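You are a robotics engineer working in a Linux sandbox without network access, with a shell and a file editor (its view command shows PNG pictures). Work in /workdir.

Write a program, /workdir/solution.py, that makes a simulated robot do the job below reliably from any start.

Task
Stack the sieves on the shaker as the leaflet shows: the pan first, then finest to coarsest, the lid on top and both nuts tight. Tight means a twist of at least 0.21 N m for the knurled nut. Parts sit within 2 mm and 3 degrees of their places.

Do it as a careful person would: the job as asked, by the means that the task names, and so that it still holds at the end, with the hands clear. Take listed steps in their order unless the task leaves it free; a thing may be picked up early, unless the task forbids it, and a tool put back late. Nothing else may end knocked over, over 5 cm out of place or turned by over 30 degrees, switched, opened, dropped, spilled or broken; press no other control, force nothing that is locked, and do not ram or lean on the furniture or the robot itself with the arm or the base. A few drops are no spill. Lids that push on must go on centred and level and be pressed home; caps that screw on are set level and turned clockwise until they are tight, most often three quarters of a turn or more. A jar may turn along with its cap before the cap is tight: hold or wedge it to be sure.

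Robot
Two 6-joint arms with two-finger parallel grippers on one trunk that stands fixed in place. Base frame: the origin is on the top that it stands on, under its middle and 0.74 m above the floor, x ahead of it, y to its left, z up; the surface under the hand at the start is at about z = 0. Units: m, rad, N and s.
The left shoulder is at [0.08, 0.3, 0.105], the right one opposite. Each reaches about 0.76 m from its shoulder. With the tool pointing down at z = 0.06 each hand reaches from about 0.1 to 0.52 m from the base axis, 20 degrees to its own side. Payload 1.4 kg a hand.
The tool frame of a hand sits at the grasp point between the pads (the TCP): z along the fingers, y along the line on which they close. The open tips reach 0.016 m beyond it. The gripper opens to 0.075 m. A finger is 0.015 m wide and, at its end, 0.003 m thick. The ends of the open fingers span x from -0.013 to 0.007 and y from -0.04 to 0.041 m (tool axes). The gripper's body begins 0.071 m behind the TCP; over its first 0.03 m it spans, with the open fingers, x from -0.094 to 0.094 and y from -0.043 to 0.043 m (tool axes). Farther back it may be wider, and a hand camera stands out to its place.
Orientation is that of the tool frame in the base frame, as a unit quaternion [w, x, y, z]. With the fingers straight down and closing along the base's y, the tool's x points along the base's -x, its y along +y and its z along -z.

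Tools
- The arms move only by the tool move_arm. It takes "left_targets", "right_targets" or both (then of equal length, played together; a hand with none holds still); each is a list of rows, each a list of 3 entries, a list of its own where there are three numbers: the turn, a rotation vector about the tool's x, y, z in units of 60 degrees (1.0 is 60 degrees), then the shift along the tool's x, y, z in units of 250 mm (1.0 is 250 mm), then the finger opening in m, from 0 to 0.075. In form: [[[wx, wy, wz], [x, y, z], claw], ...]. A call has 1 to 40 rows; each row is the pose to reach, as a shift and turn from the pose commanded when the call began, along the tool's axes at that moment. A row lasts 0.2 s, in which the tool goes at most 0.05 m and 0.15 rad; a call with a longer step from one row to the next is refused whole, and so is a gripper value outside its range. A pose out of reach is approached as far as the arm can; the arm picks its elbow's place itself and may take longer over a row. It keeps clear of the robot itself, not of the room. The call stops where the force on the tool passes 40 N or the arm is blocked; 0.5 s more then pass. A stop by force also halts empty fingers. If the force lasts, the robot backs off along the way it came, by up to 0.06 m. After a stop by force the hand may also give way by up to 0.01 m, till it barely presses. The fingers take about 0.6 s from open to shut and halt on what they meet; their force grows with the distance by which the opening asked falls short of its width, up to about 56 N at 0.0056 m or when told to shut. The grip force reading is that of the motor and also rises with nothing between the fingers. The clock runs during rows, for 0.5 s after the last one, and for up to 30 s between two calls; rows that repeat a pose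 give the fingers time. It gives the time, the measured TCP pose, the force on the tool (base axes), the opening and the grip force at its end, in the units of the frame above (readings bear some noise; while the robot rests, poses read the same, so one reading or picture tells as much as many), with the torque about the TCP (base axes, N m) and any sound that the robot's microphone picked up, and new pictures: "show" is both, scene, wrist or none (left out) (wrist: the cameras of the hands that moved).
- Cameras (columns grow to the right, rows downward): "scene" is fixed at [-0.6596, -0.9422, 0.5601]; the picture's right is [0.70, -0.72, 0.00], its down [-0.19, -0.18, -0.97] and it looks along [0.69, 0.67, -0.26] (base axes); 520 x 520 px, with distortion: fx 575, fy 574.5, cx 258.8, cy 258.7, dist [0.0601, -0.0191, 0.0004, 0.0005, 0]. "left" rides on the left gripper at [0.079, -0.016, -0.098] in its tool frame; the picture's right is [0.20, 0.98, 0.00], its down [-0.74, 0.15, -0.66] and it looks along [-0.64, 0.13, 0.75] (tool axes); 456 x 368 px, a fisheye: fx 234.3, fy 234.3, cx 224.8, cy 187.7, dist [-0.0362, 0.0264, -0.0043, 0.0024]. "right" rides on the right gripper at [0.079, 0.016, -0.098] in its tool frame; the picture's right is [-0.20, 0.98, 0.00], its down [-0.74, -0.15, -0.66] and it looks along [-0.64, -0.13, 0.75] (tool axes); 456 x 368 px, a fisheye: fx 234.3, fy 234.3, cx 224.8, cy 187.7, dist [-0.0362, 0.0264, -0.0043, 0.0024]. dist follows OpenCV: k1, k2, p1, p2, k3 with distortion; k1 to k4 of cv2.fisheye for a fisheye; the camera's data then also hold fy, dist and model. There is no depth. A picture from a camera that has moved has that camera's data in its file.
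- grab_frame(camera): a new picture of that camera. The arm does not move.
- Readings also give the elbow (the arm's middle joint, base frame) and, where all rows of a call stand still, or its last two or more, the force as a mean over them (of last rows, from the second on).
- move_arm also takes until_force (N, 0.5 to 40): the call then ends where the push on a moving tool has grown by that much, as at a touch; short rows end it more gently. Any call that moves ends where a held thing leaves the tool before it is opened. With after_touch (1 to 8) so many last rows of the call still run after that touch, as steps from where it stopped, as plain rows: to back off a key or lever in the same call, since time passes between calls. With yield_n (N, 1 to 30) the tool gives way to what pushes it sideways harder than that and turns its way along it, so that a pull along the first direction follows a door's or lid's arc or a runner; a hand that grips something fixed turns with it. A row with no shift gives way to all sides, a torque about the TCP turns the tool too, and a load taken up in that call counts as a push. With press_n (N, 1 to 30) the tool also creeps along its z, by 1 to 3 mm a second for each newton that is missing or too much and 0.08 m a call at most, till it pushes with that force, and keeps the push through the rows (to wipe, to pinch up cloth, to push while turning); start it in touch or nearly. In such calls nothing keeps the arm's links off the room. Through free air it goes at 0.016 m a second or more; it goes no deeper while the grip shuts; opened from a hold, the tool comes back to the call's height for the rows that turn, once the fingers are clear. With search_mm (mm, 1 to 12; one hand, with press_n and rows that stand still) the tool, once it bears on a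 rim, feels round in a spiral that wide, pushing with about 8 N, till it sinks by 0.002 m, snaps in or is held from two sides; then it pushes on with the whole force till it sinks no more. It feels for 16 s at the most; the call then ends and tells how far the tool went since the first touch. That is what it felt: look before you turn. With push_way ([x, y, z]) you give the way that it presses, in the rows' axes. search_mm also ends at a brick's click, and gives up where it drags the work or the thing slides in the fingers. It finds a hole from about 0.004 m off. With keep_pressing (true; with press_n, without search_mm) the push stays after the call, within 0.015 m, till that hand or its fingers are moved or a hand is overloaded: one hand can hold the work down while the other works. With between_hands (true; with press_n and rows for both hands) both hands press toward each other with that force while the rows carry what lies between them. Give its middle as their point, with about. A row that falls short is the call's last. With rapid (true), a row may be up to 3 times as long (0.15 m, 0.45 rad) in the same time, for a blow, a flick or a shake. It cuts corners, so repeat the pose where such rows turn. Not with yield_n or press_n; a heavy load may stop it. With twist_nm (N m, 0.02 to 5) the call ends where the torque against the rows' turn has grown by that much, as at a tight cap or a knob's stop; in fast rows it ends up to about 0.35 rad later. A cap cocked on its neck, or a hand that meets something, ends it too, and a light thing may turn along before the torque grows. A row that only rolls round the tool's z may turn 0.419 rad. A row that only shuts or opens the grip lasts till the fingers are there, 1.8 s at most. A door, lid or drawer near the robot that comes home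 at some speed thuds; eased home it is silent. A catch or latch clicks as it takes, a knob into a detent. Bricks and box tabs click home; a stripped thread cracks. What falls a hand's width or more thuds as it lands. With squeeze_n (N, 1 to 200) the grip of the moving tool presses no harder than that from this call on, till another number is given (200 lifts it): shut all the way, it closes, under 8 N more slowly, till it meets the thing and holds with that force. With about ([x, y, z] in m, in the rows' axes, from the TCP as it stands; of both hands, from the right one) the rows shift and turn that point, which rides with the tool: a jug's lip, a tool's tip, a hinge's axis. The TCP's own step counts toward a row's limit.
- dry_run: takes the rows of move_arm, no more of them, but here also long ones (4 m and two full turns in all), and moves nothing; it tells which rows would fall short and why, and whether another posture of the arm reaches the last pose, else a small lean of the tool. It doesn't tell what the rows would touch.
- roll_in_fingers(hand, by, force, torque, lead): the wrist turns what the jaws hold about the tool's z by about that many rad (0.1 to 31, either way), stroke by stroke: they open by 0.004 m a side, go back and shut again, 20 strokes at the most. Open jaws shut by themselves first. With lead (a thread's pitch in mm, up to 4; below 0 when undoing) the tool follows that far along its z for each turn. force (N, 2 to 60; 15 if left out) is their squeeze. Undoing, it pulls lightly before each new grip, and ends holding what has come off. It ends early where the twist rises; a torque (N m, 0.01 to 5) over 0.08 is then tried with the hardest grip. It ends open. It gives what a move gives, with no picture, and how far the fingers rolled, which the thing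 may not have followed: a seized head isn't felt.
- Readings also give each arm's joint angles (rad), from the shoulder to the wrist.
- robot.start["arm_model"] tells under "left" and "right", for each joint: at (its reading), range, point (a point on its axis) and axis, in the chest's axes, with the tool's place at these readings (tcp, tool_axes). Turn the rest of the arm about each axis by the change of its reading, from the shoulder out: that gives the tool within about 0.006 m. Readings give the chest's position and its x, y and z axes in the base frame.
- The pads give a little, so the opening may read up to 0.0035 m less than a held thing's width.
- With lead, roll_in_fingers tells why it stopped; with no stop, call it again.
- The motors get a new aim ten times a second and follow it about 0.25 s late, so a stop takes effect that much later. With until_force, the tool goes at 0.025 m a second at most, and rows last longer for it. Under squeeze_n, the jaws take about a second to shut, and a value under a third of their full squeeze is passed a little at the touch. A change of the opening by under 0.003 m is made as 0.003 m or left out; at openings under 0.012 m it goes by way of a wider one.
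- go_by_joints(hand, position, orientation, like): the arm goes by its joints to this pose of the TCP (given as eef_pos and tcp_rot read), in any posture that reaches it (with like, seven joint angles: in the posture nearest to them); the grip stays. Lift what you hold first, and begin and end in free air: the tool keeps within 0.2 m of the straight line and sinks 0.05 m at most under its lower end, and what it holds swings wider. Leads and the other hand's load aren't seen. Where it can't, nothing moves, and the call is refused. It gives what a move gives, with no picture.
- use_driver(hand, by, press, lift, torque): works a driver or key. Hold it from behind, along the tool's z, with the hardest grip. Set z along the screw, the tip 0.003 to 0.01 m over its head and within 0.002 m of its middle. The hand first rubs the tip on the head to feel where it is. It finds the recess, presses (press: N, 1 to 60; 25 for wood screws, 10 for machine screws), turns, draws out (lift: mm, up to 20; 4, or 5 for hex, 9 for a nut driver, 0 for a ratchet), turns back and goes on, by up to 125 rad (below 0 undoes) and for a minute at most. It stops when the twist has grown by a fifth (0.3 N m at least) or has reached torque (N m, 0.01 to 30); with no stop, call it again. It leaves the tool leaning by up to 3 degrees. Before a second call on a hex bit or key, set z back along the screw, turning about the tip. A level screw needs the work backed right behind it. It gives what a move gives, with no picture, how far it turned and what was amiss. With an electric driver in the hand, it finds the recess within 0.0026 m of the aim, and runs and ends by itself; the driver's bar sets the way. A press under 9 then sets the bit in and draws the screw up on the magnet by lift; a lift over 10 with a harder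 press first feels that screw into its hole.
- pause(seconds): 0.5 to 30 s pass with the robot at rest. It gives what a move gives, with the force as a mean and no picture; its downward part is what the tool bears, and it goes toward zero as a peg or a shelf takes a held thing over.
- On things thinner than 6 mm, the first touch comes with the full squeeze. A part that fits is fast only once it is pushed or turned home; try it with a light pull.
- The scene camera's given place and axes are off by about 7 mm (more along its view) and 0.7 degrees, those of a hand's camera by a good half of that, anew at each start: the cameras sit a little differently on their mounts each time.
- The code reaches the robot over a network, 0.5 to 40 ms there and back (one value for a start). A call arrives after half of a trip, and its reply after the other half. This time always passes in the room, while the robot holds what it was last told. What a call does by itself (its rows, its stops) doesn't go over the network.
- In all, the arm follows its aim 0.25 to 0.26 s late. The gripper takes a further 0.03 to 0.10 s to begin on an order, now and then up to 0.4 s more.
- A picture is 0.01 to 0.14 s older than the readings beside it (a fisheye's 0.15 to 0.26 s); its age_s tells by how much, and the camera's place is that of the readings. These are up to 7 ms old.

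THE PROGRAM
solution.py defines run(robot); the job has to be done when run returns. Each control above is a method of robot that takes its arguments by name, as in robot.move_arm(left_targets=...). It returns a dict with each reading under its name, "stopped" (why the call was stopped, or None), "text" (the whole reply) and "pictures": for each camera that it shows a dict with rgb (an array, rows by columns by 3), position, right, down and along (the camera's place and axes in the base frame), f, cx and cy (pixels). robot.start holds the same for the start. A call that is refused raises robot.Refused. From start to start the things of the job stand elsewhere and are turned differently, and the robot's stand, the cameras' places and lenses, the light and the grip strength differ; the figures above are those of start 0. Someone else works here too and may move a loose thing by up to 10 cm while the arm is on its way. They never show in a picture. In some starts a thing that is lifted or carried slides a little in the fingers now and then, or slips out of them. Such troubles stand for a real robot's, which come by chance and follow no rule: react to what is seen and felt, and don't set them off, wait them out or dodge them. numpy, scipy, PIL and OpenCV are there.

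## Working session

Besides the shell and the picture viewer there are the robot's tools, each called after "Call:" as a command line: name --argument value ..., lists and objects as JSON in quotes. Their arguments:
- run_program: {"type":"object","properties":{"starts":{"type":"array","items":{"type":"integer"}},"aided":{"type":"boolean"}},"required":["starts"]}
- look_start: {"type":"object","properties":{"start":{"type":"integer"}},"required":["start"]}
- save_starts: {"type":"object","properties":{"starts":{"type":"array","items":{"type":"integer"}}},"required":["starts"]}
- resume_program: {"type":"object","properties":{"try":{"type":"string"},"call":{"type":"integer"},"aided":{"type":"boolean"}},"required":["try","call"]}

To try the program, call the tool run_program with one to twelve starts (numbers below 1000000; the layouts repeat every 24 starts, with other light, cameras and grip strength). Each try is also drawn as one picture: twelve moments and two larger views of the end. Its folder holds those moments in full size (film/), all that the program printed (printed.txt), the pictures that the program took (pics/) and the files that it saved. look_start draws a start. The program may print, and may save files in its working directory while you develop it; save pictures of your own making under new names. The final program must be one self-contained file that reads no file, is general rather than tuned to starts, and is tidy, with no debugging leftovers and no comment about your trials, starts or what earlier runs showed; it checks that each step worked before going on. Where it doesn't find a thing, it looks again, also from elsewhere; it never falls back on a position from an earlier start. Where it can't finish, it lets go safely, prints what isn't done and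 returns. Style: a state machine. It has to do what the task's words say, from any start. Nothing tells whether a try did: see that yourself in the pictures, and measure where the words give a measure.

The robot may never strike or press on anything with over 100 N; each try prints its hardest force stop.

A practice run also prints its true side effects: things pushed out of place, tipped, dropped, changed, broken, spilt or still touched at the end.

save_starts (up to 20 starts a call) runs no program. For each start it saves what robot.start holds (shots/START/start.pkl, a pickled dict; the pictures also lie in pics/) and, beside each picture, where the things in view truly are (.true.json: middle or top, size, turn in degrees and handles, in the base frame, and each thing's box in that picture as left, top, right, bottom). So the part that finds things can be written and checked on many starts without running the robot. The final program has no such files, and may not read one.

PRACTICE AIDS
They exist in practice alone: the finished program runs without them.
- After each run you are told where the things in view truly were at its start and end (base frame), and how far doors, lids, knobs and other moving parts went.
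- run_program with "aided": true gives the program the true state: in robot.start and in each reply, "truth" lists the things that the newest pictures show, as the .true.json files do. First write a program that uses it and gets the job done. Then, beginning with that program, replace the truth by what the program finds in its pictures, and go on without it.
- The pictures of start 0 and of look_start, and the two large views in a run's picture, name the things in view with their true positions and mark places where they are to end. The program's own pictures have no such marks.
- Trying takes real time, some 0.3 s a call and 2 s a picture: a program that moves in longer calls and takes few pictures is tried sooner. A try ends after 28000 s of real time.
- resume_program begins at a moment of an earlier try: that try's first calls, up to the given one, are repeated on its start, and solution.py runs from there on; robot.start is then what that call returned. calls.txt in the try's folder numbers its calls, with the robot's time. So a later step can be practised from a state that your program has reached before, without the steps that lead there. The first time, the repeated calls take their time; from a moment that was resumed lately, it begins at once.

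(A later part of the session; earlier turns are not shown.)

```bash
cd /workdir; cat dev/src/70_job*
```

```text
# ------------------------------------------------------------------ the job

EVERYTHING = PARTS + ['shaker']
SIGHTS = [(0.3, -1.0), (0.36, -0.3), (0.34, 0.45), (0.2, 0.8)]  # distance from an arm's base, and bearing outward
MORE_SIGHTS = [(0.2, -1.2), (0.2, -0.5), (0.45, -0.8), (0.48, -0.3), (0.45, 0.2), (0.3, -1.45), (0.33, 0.95), (0.2, 0.2)]
SLID = np.array([0.003, 0.001, 0.003, 0.02, 0.08, 0.02])  # how a part may have shifted in the fingers
LET_GO = np.array([0.0015, 0.0015, 0.0015, 0.025, 0.025, 0.015])  # how it may have shifted as they opened
SEATED = np.array([0.001, 0.001, 0.0004, 0.003, 0.003, 1])  # how much play it has in its seat
PROBES = (0, -0.0025, 0.0025, -0.005, 0.005)  # how far ahead of its seat a part is aimed at each try
ON_THREAD = np.array([0.0002, 0.0002, 0.0006, 0, 0, 0])  # how far a nut may be from where its turns should have brought it
NEARLY_DOWN = 0.0012  # gap over the lid to which a nut is run down
LIGHT_GRIP = 0.0255  # an opening a little narrower than a nut
TIGHT_TWIST, MOST_TWIST = 0.34, 0.42  # N m; the first is what counts as tight, with a margin for the friction of the joints
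MOST_SETBACKS, MOST_TRIES, MOST_STROKES = 20, 12, 120


def sight(side, distance, outward):
    return arm_base(side)[:2] + distance * np.array([np.cos(outward), SIDES[side] * np.sin(outward)])


def vantage(side, point):
    """The stance from which an arm has a good view of a point on the table."""
    heading = bearing(side, point)
    out = np.clip(length(point - arm_base(side)[:2]) - 0.08, 0.17, 0.42)
    height, tilt = (np.interp(out, (0.17, 0.22, 0.42), values) for values in ((0.15, 0.17, 0.19), (0.06, 0.35, 0.5)))
    return np.r_[arm_base(side)[:2] + out * np.array([np.cos(heading), np.sin(heading)]), height, heading, tilt]


def way_ahead(tool):
    """The level direction in which a hand points."""
    return turn(Z, stance_of(tool)[3])[:3, X]


class Job:
    """The state machine: each state does one step, checks it and returns the next state."""

    def __init__(self, robot):
        self.robot = robot
        self.world = World({side: read_joints(robot.start, side) for side in SIDES})
        self.eyes = Eyes(robot, self.world)
        self.arms = {side: Arm(robot, self.world, side) for side in SIDES}
        self.arm = self.arms['left']  # the one at work
        self.parked = set()
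        self.plan = None
        self.seated = {}  # part: the rod that it is on, or 0
        self.down, self.tight = set(), set()  # the nuts that are run down to the lid, and those that are tight
        self.strokes = dict.fromkeys(NUTS, 0)
        self.tries = dict.fromkeys(PARTS, 0)  # how often a part was gone for
        self.misses = 0  # how often the held part did not get into its seat
        self.setbacks = 0
        self.given_up = False

    def run(self):
        state = self.wake
        while state and self.setbacks < MOST_SETBACKS + 4:
            try:
                state = state()
            except (Setback, self.robot.Refused) as trouble:
                print(f'Setback in {state.__name__}: {trouble}.')
                self.setbacks += 1
                self.given_up |= self.setbacks >= MOST_SETBACKS
                state = self.recover
        if self.world.holder:
            with suppress(Setback, self.robot.Refused):
                self.let_down()
        self.report()

    def report(self):
        undone = [f'the {name} is not in its place' for name in PARTS if name not in self.seated]
        undone += [f'the {name} is not tight' for name in NUTS if name not in self.tight]
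        print('Not done: ' + '; '.join(undone) + '.' if undone else 'The sieves are stacked, and the lid is clamped.')

    # -------------------------------------------------------------- looking and getting about

    def look(self, wanted=()):
        return self.eyes.look(self.arm.side, self.arm.gap, wanted)

    def watch(self, name, spread):
        """Measure a part, allowing for more and more of a shift; returns whether it was seen."""
        for scale in (0, 1, 3) if name in self.world.holder else (1, 3):
            self.world.loosen(name, scale * spread)
            if name in self.look():
                return True
        return False

    def space(self, side):
        return Space(self.world, side, self.world.standing())

    def planner(self, name, ignore=()):
        idle = {side: self.world.joints[side] if side in self.parked else backward(side, stance_pose(self.berth(side)))
                for side in SIDES}
        return Planner(self.world, name, idle, ignore)

    def is_clear(self, side, tool, margin):
        return self.space(side).clearance(tool[None], self.arms[side].opening)[0] > margin

    def go(self, stance):
        arm = self.arm
        load = [(name, self.world.in_tool(name)) for name in self.world.holder]
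        route = self.space(arm.side).route(stance_of(arm.tool), stance, max(arm.gap, arm.opening), *load)
        if route is None:
            raise Setback('there is no clear way')
        self.parked.discard(arm.side)
        arm.travel(route)

    def berth(self, side):
        """Where an arm waits, out of the other one's way."""
        space = Space(self.world, side, self.world.standing())
        space.other = []
        stances = np.array([vantage(side, sight(side, 0.2, outward)) for outward in (0.8, 0.6, 0.4, 0.2, 0)])
        return stances[space.clearance(stance_pose(stances), 0.075).clip(max=0.025).argmax()]

    def park(self, side):
        if side not in self.parked:
            self.arm = self.arms[side]
            self.go(self.berth(side))
            self.parked.add(side)
            self.look(EVERYTHING)

    def use(self, side):
        self.park(other(side))
        self.arm = self.arms[side]
        return self.arm

    def look_round(self, sights, wanted):
        """Look at one (side, point) after the other until all wanted things are found."""
        for side, point in sights:
            if not self.eyes.lost & set(wanted):
                break
            if self.is_clear(side, stance_pose(vantage(side, point)), 0.02):
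                self.use(side).opening = 0.075 if self.arms[side].opening > 0.07 else 0.02
                self.go(vantage(side, point))
                self.look(EVERYTHING)

    # -------------------------------------------------------------- measuring a part against its place

    def taking(self):
        """The tool pose at which the plan takes its part, and the offsets through which it comes there."""
        frame = grip_frame(self.plan.name, self.world.pose(self.plan.name))
        return holding(frame, self.plan.heading, self.plan.grasp), way_up(frame)

    def is_as_planned(self):
        """Whether the part that is gone for is seen to lie as it did, with room for the hand."""
        plan = self.plan
        if plan.name not in self.look(EVERYTHING):
            self.eyes.lost.add(plan.name)
            return False
        pose, (tool, offsets) = self.world.pose(plan.name), self.taking()
        return (length(middle_of(pose) - middle_of(plan.pose)) < 0.02 and length(pose[:3, Z] - plan.pose[:3, Z]) < 0.15
                and (plan.name != 'lid' or abs(wrap(yaw_of(pose) - yaw_of(plan.pose), np.pi)) < 0.12)
                and self.planner(plan.name).ease(plan.side, (shift(offsets) @ tool)[None])[0] > CRAMPED / 2)

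    def target(self):
        """The pose at which the plan is to leave its part."""
        plan = self.plan
        if plan.spot is not None:
            return shift([*plan.spot, 0])
        return self.world.pose('shaker') @ seat_in_shaker(plan.name, plan.rod)

    def tool_at(self, offset):
        """The tool pose that brings the held part to an offset (in the shaker's axes) from its target."""
        plan = self.plan
        target = shift(self.world.pose('shaker')[:3, :3] @ offset) @ self.target()
        grasp = inverse(self.world.in_tool(plan.name))
        if plan.place_tilt is not None:
            tool = stance_pose([0, 0, 0, plan.place_heading, plan.place_tilt])
            nut = tool @ inverse(grasp)
            return target @ shift(-np.r_[middle_of(nut)[:2], lowest(plan.name, nut)]) @ tool
        spin = wrap(plan.place_heading - stance_of(target @ grasp)[3])
        if plan.name == 'lid' and plan.spot is None:
            spin = np.pi * round(spin / np.pi)
        return target @ turn(Z, spin) @ grasp

    def misfit(self, pose):
        """How far the part at this pose is beside its target and above it, and how much it leans."""
        off = inverse(self.target()) @ pose
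        aside = length(off[:2, 3])
        if self.plan.name == 'lid':
            aside = length(np.abs(carry(off, [(ROD_Y, 0, 0), (-ROD_Y, 0, 0)])[:, :2]) - (ROD_Y, 0)).max()
        return aside, off[2, 3], lean_of(off)

    def is_home(self, slack):
        """A part that has missed its seat stands high and aslant."""
        aside, above, lean = self.misfit(self.world.pose(self.plan.name))
        if self.plan.name in NUTS:
            return aside < 0.005 * slack and above < 0.005 * slack and lean < 0.25
        return aside < 0.004 * slack and abs(above) < 0.002 * slack and lean < 0.035 * slack

    def is_gripping(self):
        return self.arm.opening == 0 and abs(self.arm.gap - handling(self.plan.name).width) < 0.002 + 0.1 * self.arm.gap

    def check_load(self):
        """Measure how the part lies in the fingers; returns whether it was seen to lie as the plan has it."""
        name = self.plan.name
        if not self.is_gripping():
            raise Setback(f'the {name} is not in the fingers')
        self.world.allow_slide(name)
        if not self.watch(name, SLID):
            return False
        grasp = inverse(self.world.in_tool(name))
        slid = step_between(holding(np.eye(4), stance_of(grasp)[3], self.plan.grasp), grasp)
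        return length(slid[3:]) < 0.25 and abs(slid[2]) < (0.007 if name in NUTS else 0.013)

    # -------------------------------------------------------------- states: finding the things

    def wake(self):
        for side, arm in self.arms.items():
            self.eyes.look(side, arm.gap, EVERYTHING, self.robot.start['pictures'][side])
            arm.anchor()
        return self.draw_back

    def draw_back(self):
        """Bring both hands in towards the robot, with the fingers narrow where they start close to the rods."""
        for side, self.arm in self.arms.items():
            if not self.is_clear(side, self.arm.tool, 0.03):
                self.arm.grip(0.02)
            self.go(vantage(side, sight(side, 0.2, 0)))
            self.arm.grip(0.075)
            self.look(EVERYTHING)
        return self.survey

    def survey(self):
        self.look_round([(side, sight(side, *place)) for places in (SIGHTS, MORE_SIGHTS) for side in SIDES for place in places],
                        EVERYTHING)
        return self.choose

    def find(self):
        """Look for the missing things, first where they were last seen."""
        wanted = ['shaker'] if 'shaker' in self.eyes.lost else self.next_parts()
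        places = [self.world.pose(name)[:2, 3] for name in wanted + UNNAMED if name in self.world.known]
        sights = [(side, place + step) for place in places for side in SIDES for step in ((0, 0), (-0.08, 0.05), (0.08, -0.05))
                  if length(place - arm_base(side)[:2]) < 0.55]
        sights += [(side, sight(side, *place)) for side in SIDES for place in SIGHTS + MORE_SIGHTS]
        self.look_round(sights, wanted)
        if set(wanted) <= self.eyes.lost:
            print(f'The {wanted[0]} is nowhere to be seen.')
            return self.finish
        return self.choose

    def next_parts(self):
        waiting = [name for name in PARTS if name not in self.seated]
        return waiting if set(waiting) <= set(NUTS) else waiting[:1]

    def choose(self):
        """Decide on the next part and on how to take it; where there seems to be no way, look afresh."""
        if not self.next_parts() and not self.given_up:
            return self.next_nut
        if self.given_up or any(self.tries[name] >= MOST_TRIES for name in self.next_parts()):
            return self.finish
        seen = [name for name in self.next_parts() if name not in self.eyes.lost]
        if not seen or 'shaker' in self.eyes.lost:
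            return self.find
        rods = [rod for rod in (1, -1) if rod not in self.seated.values()] if seen[0] in NUTS else [0]
        plans = [self.planner(name).best(rods) for name in seen]
        self.plan = max(filter(None, plans), key=lambda plan: plan.ease - 0.3 * (plan.spot is not None), default=None)
        if self.plan is None:
            print(f'There is no way to bring the {seen[0]} to its place.')
            self.tries[seen[0]] += 3
            self.eyes.lost.update(seen, UNNAMED)
            return self.find
        self.tries[self.plan.name] += 1
        return self.approach

    # -------------------------------------------------------------- states: moving one part

    def approach(self):
        """Go over the part and make sure that it is still there."""
        self.use(self.plan.side).opening = handling(self.plan.name).opening
        tool, offsets = self.taking()
        self.go(stance_of(shift(offsets[-1]) @ tool))
        return self.take if self.is_as_planned() else self.choose

    def take(self):
        plan, arm, how = self.plan, self.arm, handling(self.plan.name)
        tool, offsets = self.taking()
        above = shift(0.025 * offsets[1] / length(offsets[1])) @ tool
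        arm.move(above)
        arm.settle(above)
        if not self.is_as_planned() or length(self.taking()[0][:3, 3] - tool[:3, 3]) > 0.008:
            return self.retreat
        arm.ease(blend(arm.tool, self.taking()[0], 5), 4)
        arm.grip(0, how.squeeze)
        if not self.is_gripping():
            self.eyes.give_up_on(plan.name)
            raise Setback(f'the fingers missed the {plan.name}')
        shove = 0.0004 + 0.02 * footprint(plan.name)
        self.world.attach(plan.name, arm.side, [shove, 0.002, shove, 0.01, 0.01, 0.02], inverse(plan.grasp)[Y, 3])
        arm.weight_at = carry(self.world.in_tool(plan.name), [0.012 * UP])[0]
        self.eyes.fallen.pop(plan.name, None)
        self.misses = 0
        return self.lift

    def lift(self):
        """Raise the part straight up, clear of the table or of the seat that it missed."""
        name = self.plan.name
        pose, shaker = self.world.pose(name), self.world.pose('shaker')
        self.arm.weight = handling(name).weight
        height = LIFT
        if length(pose[:2, 3] - shaker[:2, 3]) < 0.09:
            height = seat_in_shaker(name)[2, 3] + way_in(name)[1, 2]
        if height > pose[2, 3] + 0.004:
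            self.arm.move(rise(height - pose[2, 3]) @ self.arm.tool)
        return self.carry if self.is_fit_to_seat() else self.put_aside

    def is_fit_to_seat(self):
        """A part that lies badly in the fingers is taken anew, but not for ever."""
        lies_well = self.check_load() or self.tries[self.plan.name] > MOST_TRIES / 2
        return lies_well and self.misses < len(PROBES) and not self.given_up

    def put_aside(self):
        """Choose a spot on the table for the held part."""
        if self.plan.spot is None:
            plan = self.planner(self.plan.name).aside(self.plan)
            if plan is None:
                self.misses, self.setbacks = 0, self.setbacks + 1
                return self.bring_over
            self.plan = plan
        return self.carry

    def carry(self):
        if self.plan.spot is not None:
            self.go(stance_of(self.tool_at(LIFT * UP)))
            return self.set_down
        if self.misfit(self.world.pose(self.plan.name))[0] > 0.015:
            front = way_in(self.plan.name)[0]
            self.go(stance_of(self.tool_at(front)))
            if not self.is_fit_to_seat():
                return self.put_aside
            self.arm.move(self.tool_at(front), 0.05)
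            self.arm.settle(self.tool_at(front))
        return self.bring_over

    def bring_over(self):
        over = self.tool_at(way_in(self.plan.name)[1])
        if length(step_between(self.arm.tool, over)[3:]) > 0.2:
            self.go(stance_of(over))
        self.arm.move(over, 0.05)
        return self.line_up

    def set_down(self):
        self.check_load()
        self.arm.move(self.tool_at(0.015 * UP))
        self.check_load()
        self.arm.ease(blend(self.arm.tool, self.tool_at(0 * UP), 5), 2)
        self.arm.unload(self.tool_at(0 * UP))
        return self.let_go

    def line_up(self):
        """Hold the part just over its seat, and correct until the camera finds that it will dip in centred."""
        arm, name, entry = self.arm, self.plan.name, handling(self.plan.name).entry
        probe = PROBES[self.misses % len(PROBES)] * way_ahead(arm.tool)
        self.check_load()
        for round_ in range(6):
            hover = arm.dipped(shift(probe) @ self.tool_at(entry * UP), -HOVER)
            if length(step_between(arm.tool, hover)[:3]) > 0.006:
                arm.move(hover)
            arm.settle(hover, tries=2)
            self.check_load()
            pose = shift(-probe) @ self.world.pose(name)
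            aside, _, lean = self.misfit(arm.dipped(pose, self.misfit(pose)[1] - entry))
            if aside < 0.0009 + 0.0003 * round_ and lean < (0.1 if name in NUTS else 0.025 + 0.004 * round_):
                return self.lower
        raise Setback(f'the {name} could not be lined up')

    def lower(self):
        """Dip the part into the mouth of its seat and shake it down, in stages so that a catch is noticed early."""
        arm, name = self.arm, self.plan.name
        arm.dip(self.misfit(self.world.pose(name))[1] - handling(name).entry + 0.003)
        for height in (0.024, 0) if name == 'lid' else (0,):
            goal = self.tool_at(height * UP)
            arm.ease(blend(arm.tool, goal, int(length(goal[:3, 3] - arm.tool[:3, 3]) / 0.003) + 2), 2)
            if arm.tool[2, 3] - goal[2, 3] > 0.009:
                break
        arm.unload(goal)
        self.check_load()
        if self.is_home(slack=1.5):
            return self.centre if name in RINGS else self.let_go
        self.misses += 1
        return self.lift

    def centre(self):
        """A ring has some play in its seat, so shift it until it is on the shaker's axis."""
        arm, name, aim = self.arm, self.plan.name, np.zeros(3)
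        for _ in range(3):
            off = (self.world.pose(name) - self.target())[:2, 3]
            if length(off) < 0.0008:
                break
            aim[:2] -= off
            arm.weight = RING_HANDLING.weight
            arm.ease(shift(aim) @ self.tool_at(0.001 * UP), 4, 1.3)
            arm.unload(shift(aim) @ self.tool_at(0 * UP))
            self.check_load()
        return self.let_go

    def let_go(self):
        """Open the fingers and rise clear."""
        arm, plan = self.arm, self.plan
        self.world.detach(plan.name, [0] * 6)
        arm.grip(handling(plan.name).release)
        arm.weight = 0
        here = arm.tool
        arm.ease(blend(here, rise(0.012) @ here, 3), 2)
        arm.move(rise(0.04 if plan.spot is None else LIFT) @ here)
        return self.inspect

    def inspect(self):
        """Look whether the part has stayed where it was left, if need be also from farther back."""
        arm, name = self.arm, self.plan.name
        self.eyes.fixed.add(name)
        seen = self.watch(name, LET_GO)
        back = shift(0.01 * UP - 0.03 * way_ahead(arm.tool)) @ arm.tool
        if not seen and self.is_clear(arm.side, back, 0.01):
            arm.move(back)
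            seen = name in self.look()
        self.eyes.fixed.discard(name)
        if seen and self.plan.spot is None and self.is_home(slack=1):
            self.seat(name, self.plan.rod)
        elif not seen or self.plan.place_tilt is not None:
            self.eyes.give_up_on(name)
            self.look([name])
        return self.choose

    def seat(self, name, rod):
        print(f'The {name} is in its place.')
        self.seated[name] = rod
        self.eyes.fixed.add(name)
        self.eyes.fallen.pop(name, None)

        def in_seat(state):
            return inverse(self.world.pose('shaker', state) @ seat_in_shaker(name, rod)) @ self.world.pose(name, state)

        self.world.observe(in_seat, turn(Z, yaw_of(in_seat(None))), np.diag(SEATED ** -2))

    # -------------------------------------------------------------- states: the nuts

    def thread_left(self, name):
        """How far a nut is above the lid."""
        return (inverse(self.world.pose('shaker')) @ self.world.pose(name))[2, 3] - LID_SEAT - BUSH_TOP

    def stroke(self, opening, **options):
        """Turn the nut clockwise, and swing the open fingers back; returns the angle and the twist that it met."""
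        plan, arm = self.plan, self.arm
        axis = shift(self.world.pose(plan.name)[:3, 3])
        self.strokes[plan.name] += 1
        start = stance_of(arm.tool)[3]
        stop = arm.swing(holding(axis, np.linspace(start, plan.place_heading, 15), plan.grasp), opening, **options)
        if stop and 'torque' not in stop:
            raise Setback(stop)
        if abs(arm.gap - NUT_HANDLING.width) > 0.004:
            raise Setback(f'the fingers missed the {plan.name}')
        end, twist = stance_of(arm.tool)[3], MOST_TWIST if stop else arm.reply[arm.side + '_ft_torque'][Z]
        if arm.swing(holding(axis, np.linspace(end, plan.heading, 15), plan.grasp), NUT_HANDLING.release):
            raise Setback(arm.reply['stopped'])
        if not arm.anchored:
            arm.anchor()
        return start - end, twist

    def next_nut(self):
        """Both nuts are run down before either is tightened, since one alone would lever the lid up."""
        waiting = [name for name in NUTS if name not in self.down] or [name for name in NUTS if name not in self.tight]
        if not waiting:
            return self.review
        self.plan = self.planner(waiting[0], RINGS + ['lid']).strokes()
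        if self.plan is None or self.strokes[waiting[0]] > MOST_STROKES:
            print(f'The {waiting[0]} cannot be turned home.')
            return self.finish
        return self.reach_nut

    def reach_nut(self):
        plan, arm = self.plan, self.use(self.plan.side)
        arm.opening = NUT_HANDLING.release
        self.go(stance_of(rise(0.025) @ holding(self.world.pose(plan.name), plan.heading, plan.grasp)))
        self.watch(plan.name, ON_THREAD)
        arm.ease(blend(arm.tool, holding(self.world.pose(plan.name), plan.heading, plan.grasp), 5), 4)
        return self.tighten if plan.name in self.down else self.run_down

    def run_down(self):
        """Spin the nut with a light grip for up to a turn, and look how far it has come."""
        name, turned = self.plan.name, 0
        while turned < 2 * np.pi and self.thread_left(name) > NEARLY_DOWN:
            angle, _ = self.stroke(LIGHT_GRIP)
            self.world.part(name)[Z] -= THREAD_PITCH * angle / (2 * np.pi)
            turned += angle
        self.watch(name, ON_THREAD)
        if self.thread_left(name) > NEARLY_DOWN + 0.0003:
            return self.run_down if self.strokes[name] <= MOST_STROKES else self.leave_nut
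        self.down.add(name)
        return self.tighten if self.down == set(NUTS) else self.leave_nut

    def tighten(self):
        """Turn with the hardest grip until the nut has withstood the twist twice; if it gave, the other one is tried again."""
        name, withstood = self.plan.name, 0
        while withstood < 2 and self.strokes[name] <= MOST_STROKES:
            if self.stroke(0, twist_nm=MOST_TWIST)[1] > TIGHT_TWIST:
                withstood += 1
            else:
                withstood = 0
                self.tight.clear()
        if withstood == 2:
            self.tight.add(name)
        return self.leave_nut

    def leave_nut(self):
        self.arm.move(rise(0.04) @ self.arm.tool)
        self.watch(self.plan.name, ON_THREAD)
        return self.next_nut

    def review(self):
        """Look whether the lid is level and both nuts bear on it."""
        for name in NUTS:
            self.world.loosen(name, ON_THREAD)
        if self.watch('lid', LET_GO):
            off = inverse(self.world.pose('shaker')) @ self.world.pose('lid')
            if abs(off[2, 3] - LID_SEAT) > 0.002 or lean_of(off) > np.radians(3):
                del self.seated['lid']
            self.tight = {name for name in self.tight if self.thread_left(name) < 0.002}
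        return self.finish

    # -------------------------------------------------------------- states: setbacks and the end

    def recover(self):
        """Find out what the hand holds after a setback."""
        arm = self.arm
        if not arm.anchored:
            arm.anchor()
        for name in list(self.world.holder):
            if self.is_gripping():
                self.misses += 2
                return self.lift
            self.eyes.give_up_on(name)
            arm.weight = 0
        if self.plan and arm.opening < handling(self.plan.name).width:
            arm.grip(handling(self.plan.name).opening)
        return self.retreat

    def retreat(self):
        """Get the empty hand clear of what it is close to."""
        arm = self.arm
        higher = rise(0.04) @ arm.tool
        here, there = self.space(arm.side).clearance(np.array([arm.tool, higher]), arm.opening)
        if here < 0.025 and there > here:
            arm.move(higher)
        self.look(EVERYTHING)
        return self.choose

    def let_down(self):
        """The last resort for a part that is still held: lower it until it rests on something, and let go."""
        arm, name = self.arm, self.plan.name
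        on_table = rise(-lowest(name, self.world.pose(name))) @ arm.tool
        arm.play(arm.lead(blend(arm.tool, on_table, 12), 0.03), until_force=20)
        arm.grip(handling(name).release)
        arm.move(rise(0.04) @ arm.tool)

    def finish(self):
        self.given_up = True
        for side in SIDES:
            self.park(side)
        return None


def run(robot):
    Job(robot).run()
```

```bash
cd /workdir; cat dev/src/10_geometry.py dev/src/20_world.py
```

```text
"""Stack the test sieves on their shaker, put the lid on and tighten both nuts.

The hand cameras fit edge models of the things; one Kalman filter keeps their
poses together with the errors of both arms. A state machine (class Job) finds,
takes, carries and seats one part after the other and checks every step.
"""
from contextlib import suppress
from dataclasses import dataclass, replace
from functools import cached_property

import cv2
import numpy as np
from scipy.spatial.transform import Rotation

# ------------------------------------------------------------------ the things (m)

RINGS = ['pan', 'blue sieve', 'green sieve', 'yellow sieve', 'red sieve', 'black sieve']
NUTS = ['first nut', 'second nut']
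PARTS = RINGS + ['lid'] + NUTS
UNNAMED = [f'ring {k + 1}' for k in range(len(RINGS))]  # rings whose colour has not been seen yet

RING_R, RING_H, RING_SKIRT = 0.0519, 0.034, 0.008
LID_R, LID_SKIRT, LID_TOP, KNOB_R, KNOB_TOP = 0.054, 0.006, 0.014, 0.0127, 0.038
BUSH_R, BUSH_TOP = 0.0118, 0.022
NUT_R, NUT_H, COLLAR_R, COLLAR_H = 0.0135, 0.015, 0.008, 0.005
PLATE_X, PLATE_Y, PLATE_FOOT, PLATE_TOP = 0.0608, 0.084, 0.0344, 0.045
PAN_SEAT, RING_PITCH, LID_SEAT = 0.047, 0.026, 0.205
ROD_Y, ROD_R, ROD_TOP = 0.070, 0.0037, 0.2496
THREAD_START, THREAD_PITCH = 0.2345, 0.00125  # the first is the height of a nut's underside where the thread takes it

# ------------------------------------------------------------------ poses

X, Y, Z = 0, 1, 2
UP = np.array([0.0, 0.0, 1.0])


def turn(axis, angle):
    """Rotation(s) about a coordinate axis as 4x4 matrices."""
    angle = np.asarray(angle, float)
    i, j = (axis + 1) % 3, (axis + 2) % 3
    pose = np.tile(np.eye(4), angle.shape + (1, 1))
    pose[..., i, i] = pose[..., j, j] = np.cos(angle)
    pose[..., j, i] = np.sin(angle)
    pose[..., i, j] = -np.sin(angle)
    return pose


def shift(offset):
    offset = np.asarray(offset, float)
    pose = np.tile(np.eye(4), offset.shape[:-1] + (1, 1))
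    pose[..., :3, 3] = offset
    return pose


def rise(height):
    return shift(UP * height)


def inverse(pose):
    return np.linalg.inv(pose)


def carry(pose, points):
    """Points (n, 3) as seen from the parent frame of the pose(s)."""
    return np.asarray(points, float) @ pose[..., :3, :3].swapaxes(-1, -2) + pose[..., None, :3, 3]


def upright(six):
    """Pose(s) from x, y, z, the lean about x and y, and the yaw."""
    six = np.asarray(six, float)
    return shift(six[..., :3]) @ turn(X, six[..., 3]) @ turn(Y, six[..., 4]) @ turn(Z, six[..., 5])


def nudge(pose, step):
    """The pose shifted by step[:3] and turned about its own origin by step[3:], in parent axes."""
    moved = shift(pose[:3, 3] + step[:3])
    moved[:3, :3] = Rotation.from_rotvec(step[3:]).as_matrix() @ pose[:3, :3]
    return moved


def step_between(start, end):
    """The step(s) for which nudge(start, step) is end."""
    spin = Rotation.from_matrix(end[..., :3, :3] @ start[..., :3, :3].swapaxes(-1, -2))
    return np.concatenate([end[..., :3, 3] - start[..., :3, 3], spin.as_rotvec()], -1)


def blend(start, end, count):
    step = step_between(start, end)
    return np.array([nudge(start, step * k / count) for k in range(count + 1)])


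def lean_of(pose):
    return np.arccos(np.clip(pose[2, 2], -1, 1))


def yaw_of(pose):
    return np.arctan2(pose[1, 0], pose[0, 0])


def wrap(angle, period=2 * np.pi):
    return (angle + period / 2) % period - period / 2


def grid(*axes):
    return np.stack(np.meshgrid(*axes, indexing='ij'), -1).reshape(-1, len(axes))


def length(vectors):
    return np.linalg.norm(vectors, axis=-1)


# ------------------------------------------------------------------ the arms

SIDES = {'left': 1, 'right': -1}
DOWN = np.diag([-1.0, 1.0, -1.0, 1.0])
UPPER_ARM, FOREARM, WRIST_DROP, SHOULDER_OUT = 0.264, (0.245, 0.060), 0.074, 0.02
WRIST_IN_TOOL = np.array([-0.044, 0.0, -0.1663])
PAD = np.array([0.0, 0.0, 0.008])  # where the fingers bear, in the tool frame
JOINT_LOW = np.array([-2.58, -1.535, 0.035, -1.535, -1.535, -2.059])
JOINT_HIGH = np.array([2.58, 2.059, 3.054, 1.535, 1.535, 2.059])


def other(side):
    return 'left' if side == 'right' else 'right'


def arm_base(side):
    return np.array([0.06, 0.3 * SIDES[side], 0.105])


def bearing(side, point):
    """Direction of a point from the arm's base."""
    base = arm_base(side)
    return np.arctan2(point[..., 1] - base[1], point[..., 0] - base[0])


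def camera_mount(side):
    sign = SIDES[side]
    return shift([0.0785, -0.016 * sign, -0.0984]) @ turn(Z, 2.9383 * sign) @ turn(Y, 0.7163) @ turn(Z, -np.pi / 2)


def link_frames(side, q):
    """Frames of the upper arm, forearm, wrist link and tool at joint angles q."""
    upper = shift(arm_base(side)) @ turn(Z, q[..., 0]) @ shift([SHOULDER_OUT, 0, 0]) @ turn(Y, q[..., 1])
    fore = upper @ rise(UPPER_ARM) @ turn(Y, q[..., 2] - np.pi / 2)
    wrist = fore @ shift([FOREARM[0], 0, FOREARM[1]]) @ turn(Y, q[..., 3] - np.pi / 2)
    tool = wrist @ rise(-WRIST_DROP) @ turn(X, q[..., 4]) @ turn(Z, q[..., 5]) @ DOWN @ shift(-WRIST_IN_TOOL)
    return upper, fore, wrist, tool


def forward(side, q):
    return link_frames(side, q)[-1]


def backward(side, tool):
    """Joint angles for tool pose(s); NaN where the arm is too short."""
    centre = carry(tool, [WRIST_IN_TOOL])[..., 0, :] - arm_base(side)
    swing = np.arctan2(centre[..., 1], centre[..., 0])
    hand = turn(Z, -swing) @ tool @ DOWN
    pitch = np.arctan2(hand[..., 0, 2], hand[..., 2, 2])
    out = length(centre[..., :2]) - SHOULDER_OUT + WRIST_DROP * np.sin(pitch)
    high = centre[..., 2] + WRIST_DROP * np.cos(pitch)
    fore = np.hypot(*FOREARM)
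    cosine = (out ** 2 + high ** 2 - UPPER_ARM ** 2 - fore ** 2) / (2 * UPPER_ARM * fore)
    bend = np.arccos(np.where(np.abs(cosine) <= 1, cosine, np.nan))
    shoulder = np.arctan2(out, high) - np.arctan2(fore * np.sin(bend), UPPER_ARM + fore * cosine)
    elbow = bend + np.arctan2(FOREARM[1], FOREARM[0])
    return np.stack([swing, shoulder, elbow, pitch + np.pi - shoulder - elbow,
                     np.arcsin(np.clip(-hand[..., 1, 2], -1, 1)),
                     np.arctan2(hand[..., 1, 0], hand[..., 1, 1])], -1)


def joint_room(q):
    """How far the joints are from their limits; a stretched elbow counts as a limit."""
    room = np.minimum(q - JOINT_LOW, JOINT_HIGH - q).min(-1)
    return np.nan_to_num(np.minimum(room, (q[..., 2] - 0.45) / 2), nan=-1.0)


def stance_pose(stance):
    """Tool pose(s) from x, y, z, the heading and the tilt of the fingers out of the vertical."""
    stance = np.asarray(stance, float)
    return shift(stance[..., :3]) @ turn(Z, stance[..., 3]) @ turn(Y, -stance[..., 4]) @ DOWN


def stance_of(tool):
    heading = np.arctan2(-tool[0, 1], tool[1, 1])
    ahead = tool[0, 2] * np.cos(heading) + tool[1, 2] * np.sin(heading)
    return np.r_[tool[:3, 3], heading, np.arctan2(ahead, -tool[2, 2])]


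# ------------------------------------------------------------------ what is known

WANDER = np.radians([0.2, 0.2, 0.25, 0.3, 0.3, 0.3])  # the share of the joint errors that changes with posture


class World:
    """Kalman filter over the errors of the arms and cameras and the poses of the things."""

    def __init__(self, joints):
        spreads = {}
        for side in SIDES:
            spreads[side, 'zero'] = np.radians([1.0, 1.0, 1.2, 2.5, 2.0, 2.5])
            spreads[side, 'wander'] = WANDER
            spreads[side, 'base'] = [0.006, 0.006, 0.002]
            spreads[side, 'mount'] = [0.004] * 3 + [0.008] * 3
        for name in PARTS + UNNAMED + ['shaker']:
            spreads[name] = [0.0] * 6
        ends = np.cumsum([len(s) for s in spreads.values()])
        self.slot = {key: slice(end - len(s), end) for (key, s), end in zip(spreads.items(), ends)}
        self.mean = np.zeros(ends[-1])
        self.cov = np.diag(np.concatenate(list(spreads.values())) ** 2)
        self.joints = dict(joints)
        self.known = set()
        self.attitude = {}  # name: the rotation from which its small angles in the state count
        self.holder = {}  # name: (side, frame in the tool in which its pose is kept)
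        self.sites = []  # where things have been seen to stand

    def part(self, key, state=None):
        return (self.mean if state is None else state)[..., self.slot[key]]

    def joint_error(self, side, state=None):
        return self.part((side, 'zero'), state) + self.part((side, 'wander'), state)

    def tool(self, side, state=None):
        return shift(self.part((side, 'base'), state)) @ forward(side, self.joints[side] + self.joint_error(side, state))

    def joints_for(self, side, tools):
        """The readings at which the tool truly is at these poses."""
        return backward(side, shift(-self.part((side, 'base'))) @ tools) - self.joint_error(side)

    def mount(self, side, state=None):
        return camera_mount(side) @ upright(self.part((side, 'mount'), state))

    def camera(self, side, state=None):
        return self.tool(side, state) @ self.mount(side, state)

    def pose(self, name, state=None):
        if name in self.holder:
            return self.tool(self.holder[name][0], state) @ self.in_tool(name, state)
        return upright(self.part(name, state)) @ self.attitude[name]

    def in_tool(self, name, state=None):
        return self.holder[name][1] @ upright(self.part(name, state)) @ self.attitude[name]

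    def standing(self, but=()):
        return {name: self.pose(name) for name in sorted(self.known) if name not in self.holder and name not in but}

    def linearise(self, pose_at):
        """A pose that depends on the state, and its derivative by the state."""
        poses = pose_at(self.mean + 1e-6 * np.eye(len(self.mean) + 1, len(self.mean), -1))
        return poses[0], step_between(poses[0], poses[1:]).T / 1e-6

    def expect(self, pose_at):
        pose, slope = self.linearise(pose_at)
        return pose, slope @ self.cov @ slope.T

    def observe(self, pose_at, measured, weight):
        """Take in a measured pose with the information matrix weight."""
        prior = self.mean.copy()
        for _ in range(3):
            pose, slope = self.linearise(pose_at)
            gain = self.cov @ slope.T @ np.linalg.solve(np.eye(6) + weight @ slope @ self.cov @ slope.T, weight)
            self.mean = prior + gain @ (step_between(pose, measured) + slope @ (self.mean - prior))
        self.cov -= gain @ slope @ self.cov
        self.cov = (self.cov + self.cov.T) / 2

    def arm_moved(self, side, joints):
        distance = length(joints - self.joints[side])
        self.joints[side] = joints
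        if distance > 0.003:
            keep, slot = np.exp(-0.04 - distance / 0.8), self.slot[side, 'wander']
            self.mean[slot] *= keep
            self.cov[slot] *= keep
            self.cov[:, slot] *= keep
            self.loosen((side, 'wander'), WANDER * np.sqrt(1 - keep ** 2))

    def loosen(self, key, spread):
        """Allow for a change by this much; that of a held thing is given in the tool's axes."""
        axes = np.kron(np.eye(2), self.holder[key][1][:3, :3]) if key in self.holder else np.eye(len(spread))
        self.cov[self.slot[key], self.slot[key]] += axes.T @ np.diag(np.square(spread)) @ axes

    def put(self, name, pose, spread):
        """Start afresh on a thing that stands at this pose."""
        self.derive(name, lambda state: np.tile(pose, (len(state), 1, 1)), spread)

    def derive(self, name, pose_at, spread, holder=None):
        """Set a thing's pose (in its holder's frame) to a function of the state."""
        slot = self.slot[name]
        pose, slope = self.linearise(pose_at)
        change = np.eye(len(self.mean))
        change[slot] = slope
        self.cov = change @ self.cov @ change.T
        self.mean[slot] = *pose[:3, 3], 0, 0, 0
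        self.attitude[name] = shift(-pose[:3, 3]) @ pose
        self.known.add(name)
        self.holder.pop(name, None)
        if holder:
            self.holder[name] = holder
        self.loosen(name, spread)

    def attach(self, name, side, spread, across):
        """The fingers have shut on a thing and drawn its origin to this y of the tool."""
        frame = inverse(self.tool(side)) @ shift(self.pose(name)[:3, 3])
        self.derive(name, lambda s: inverse(self.tool(side, s) @ frame) @ self.pose(name, s), spread, (side, frame))
        pinched = self.in_tool(name)
        pinched[Y, 3] = across
        self.observe(lambda state: self.in_tool(name, state), pinched, np.diag([0, 0.0004 ** -2, 0, 0, 0, 0]))

    def allow_slide(self, name):
        """A held thing may sink between the pads and pivot about them."""
        into = inverse(self.holder[name][1])
        pivot = np.r_[np.cross(into[:3, Y], self.part(name)[:3] - carry(into, [PAD])[0]), into[:3, Y]]
        ways = np.array([0.003 * np.r_[UP, 0, 0, 0], 0.06 * pivot])
        self.cov[self.slot[name], self.slot[name]] += ways.T @ ways
        self.loosen(name, [0.0002, 0.0001, 0.0002, 0.004, 0, 0.004])

    def detach(self, name, spread):
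        self.derive(name, lambda state: self.pose(name, state), spread)

    def rename(self, old, new):
        self.derive(new, lambda state: self.pose(old, state), [0] * 6)
        self.forget(old)

    def forget(self, name):
        self.holder.pop(name, None)
        self.known.discard(name)
```

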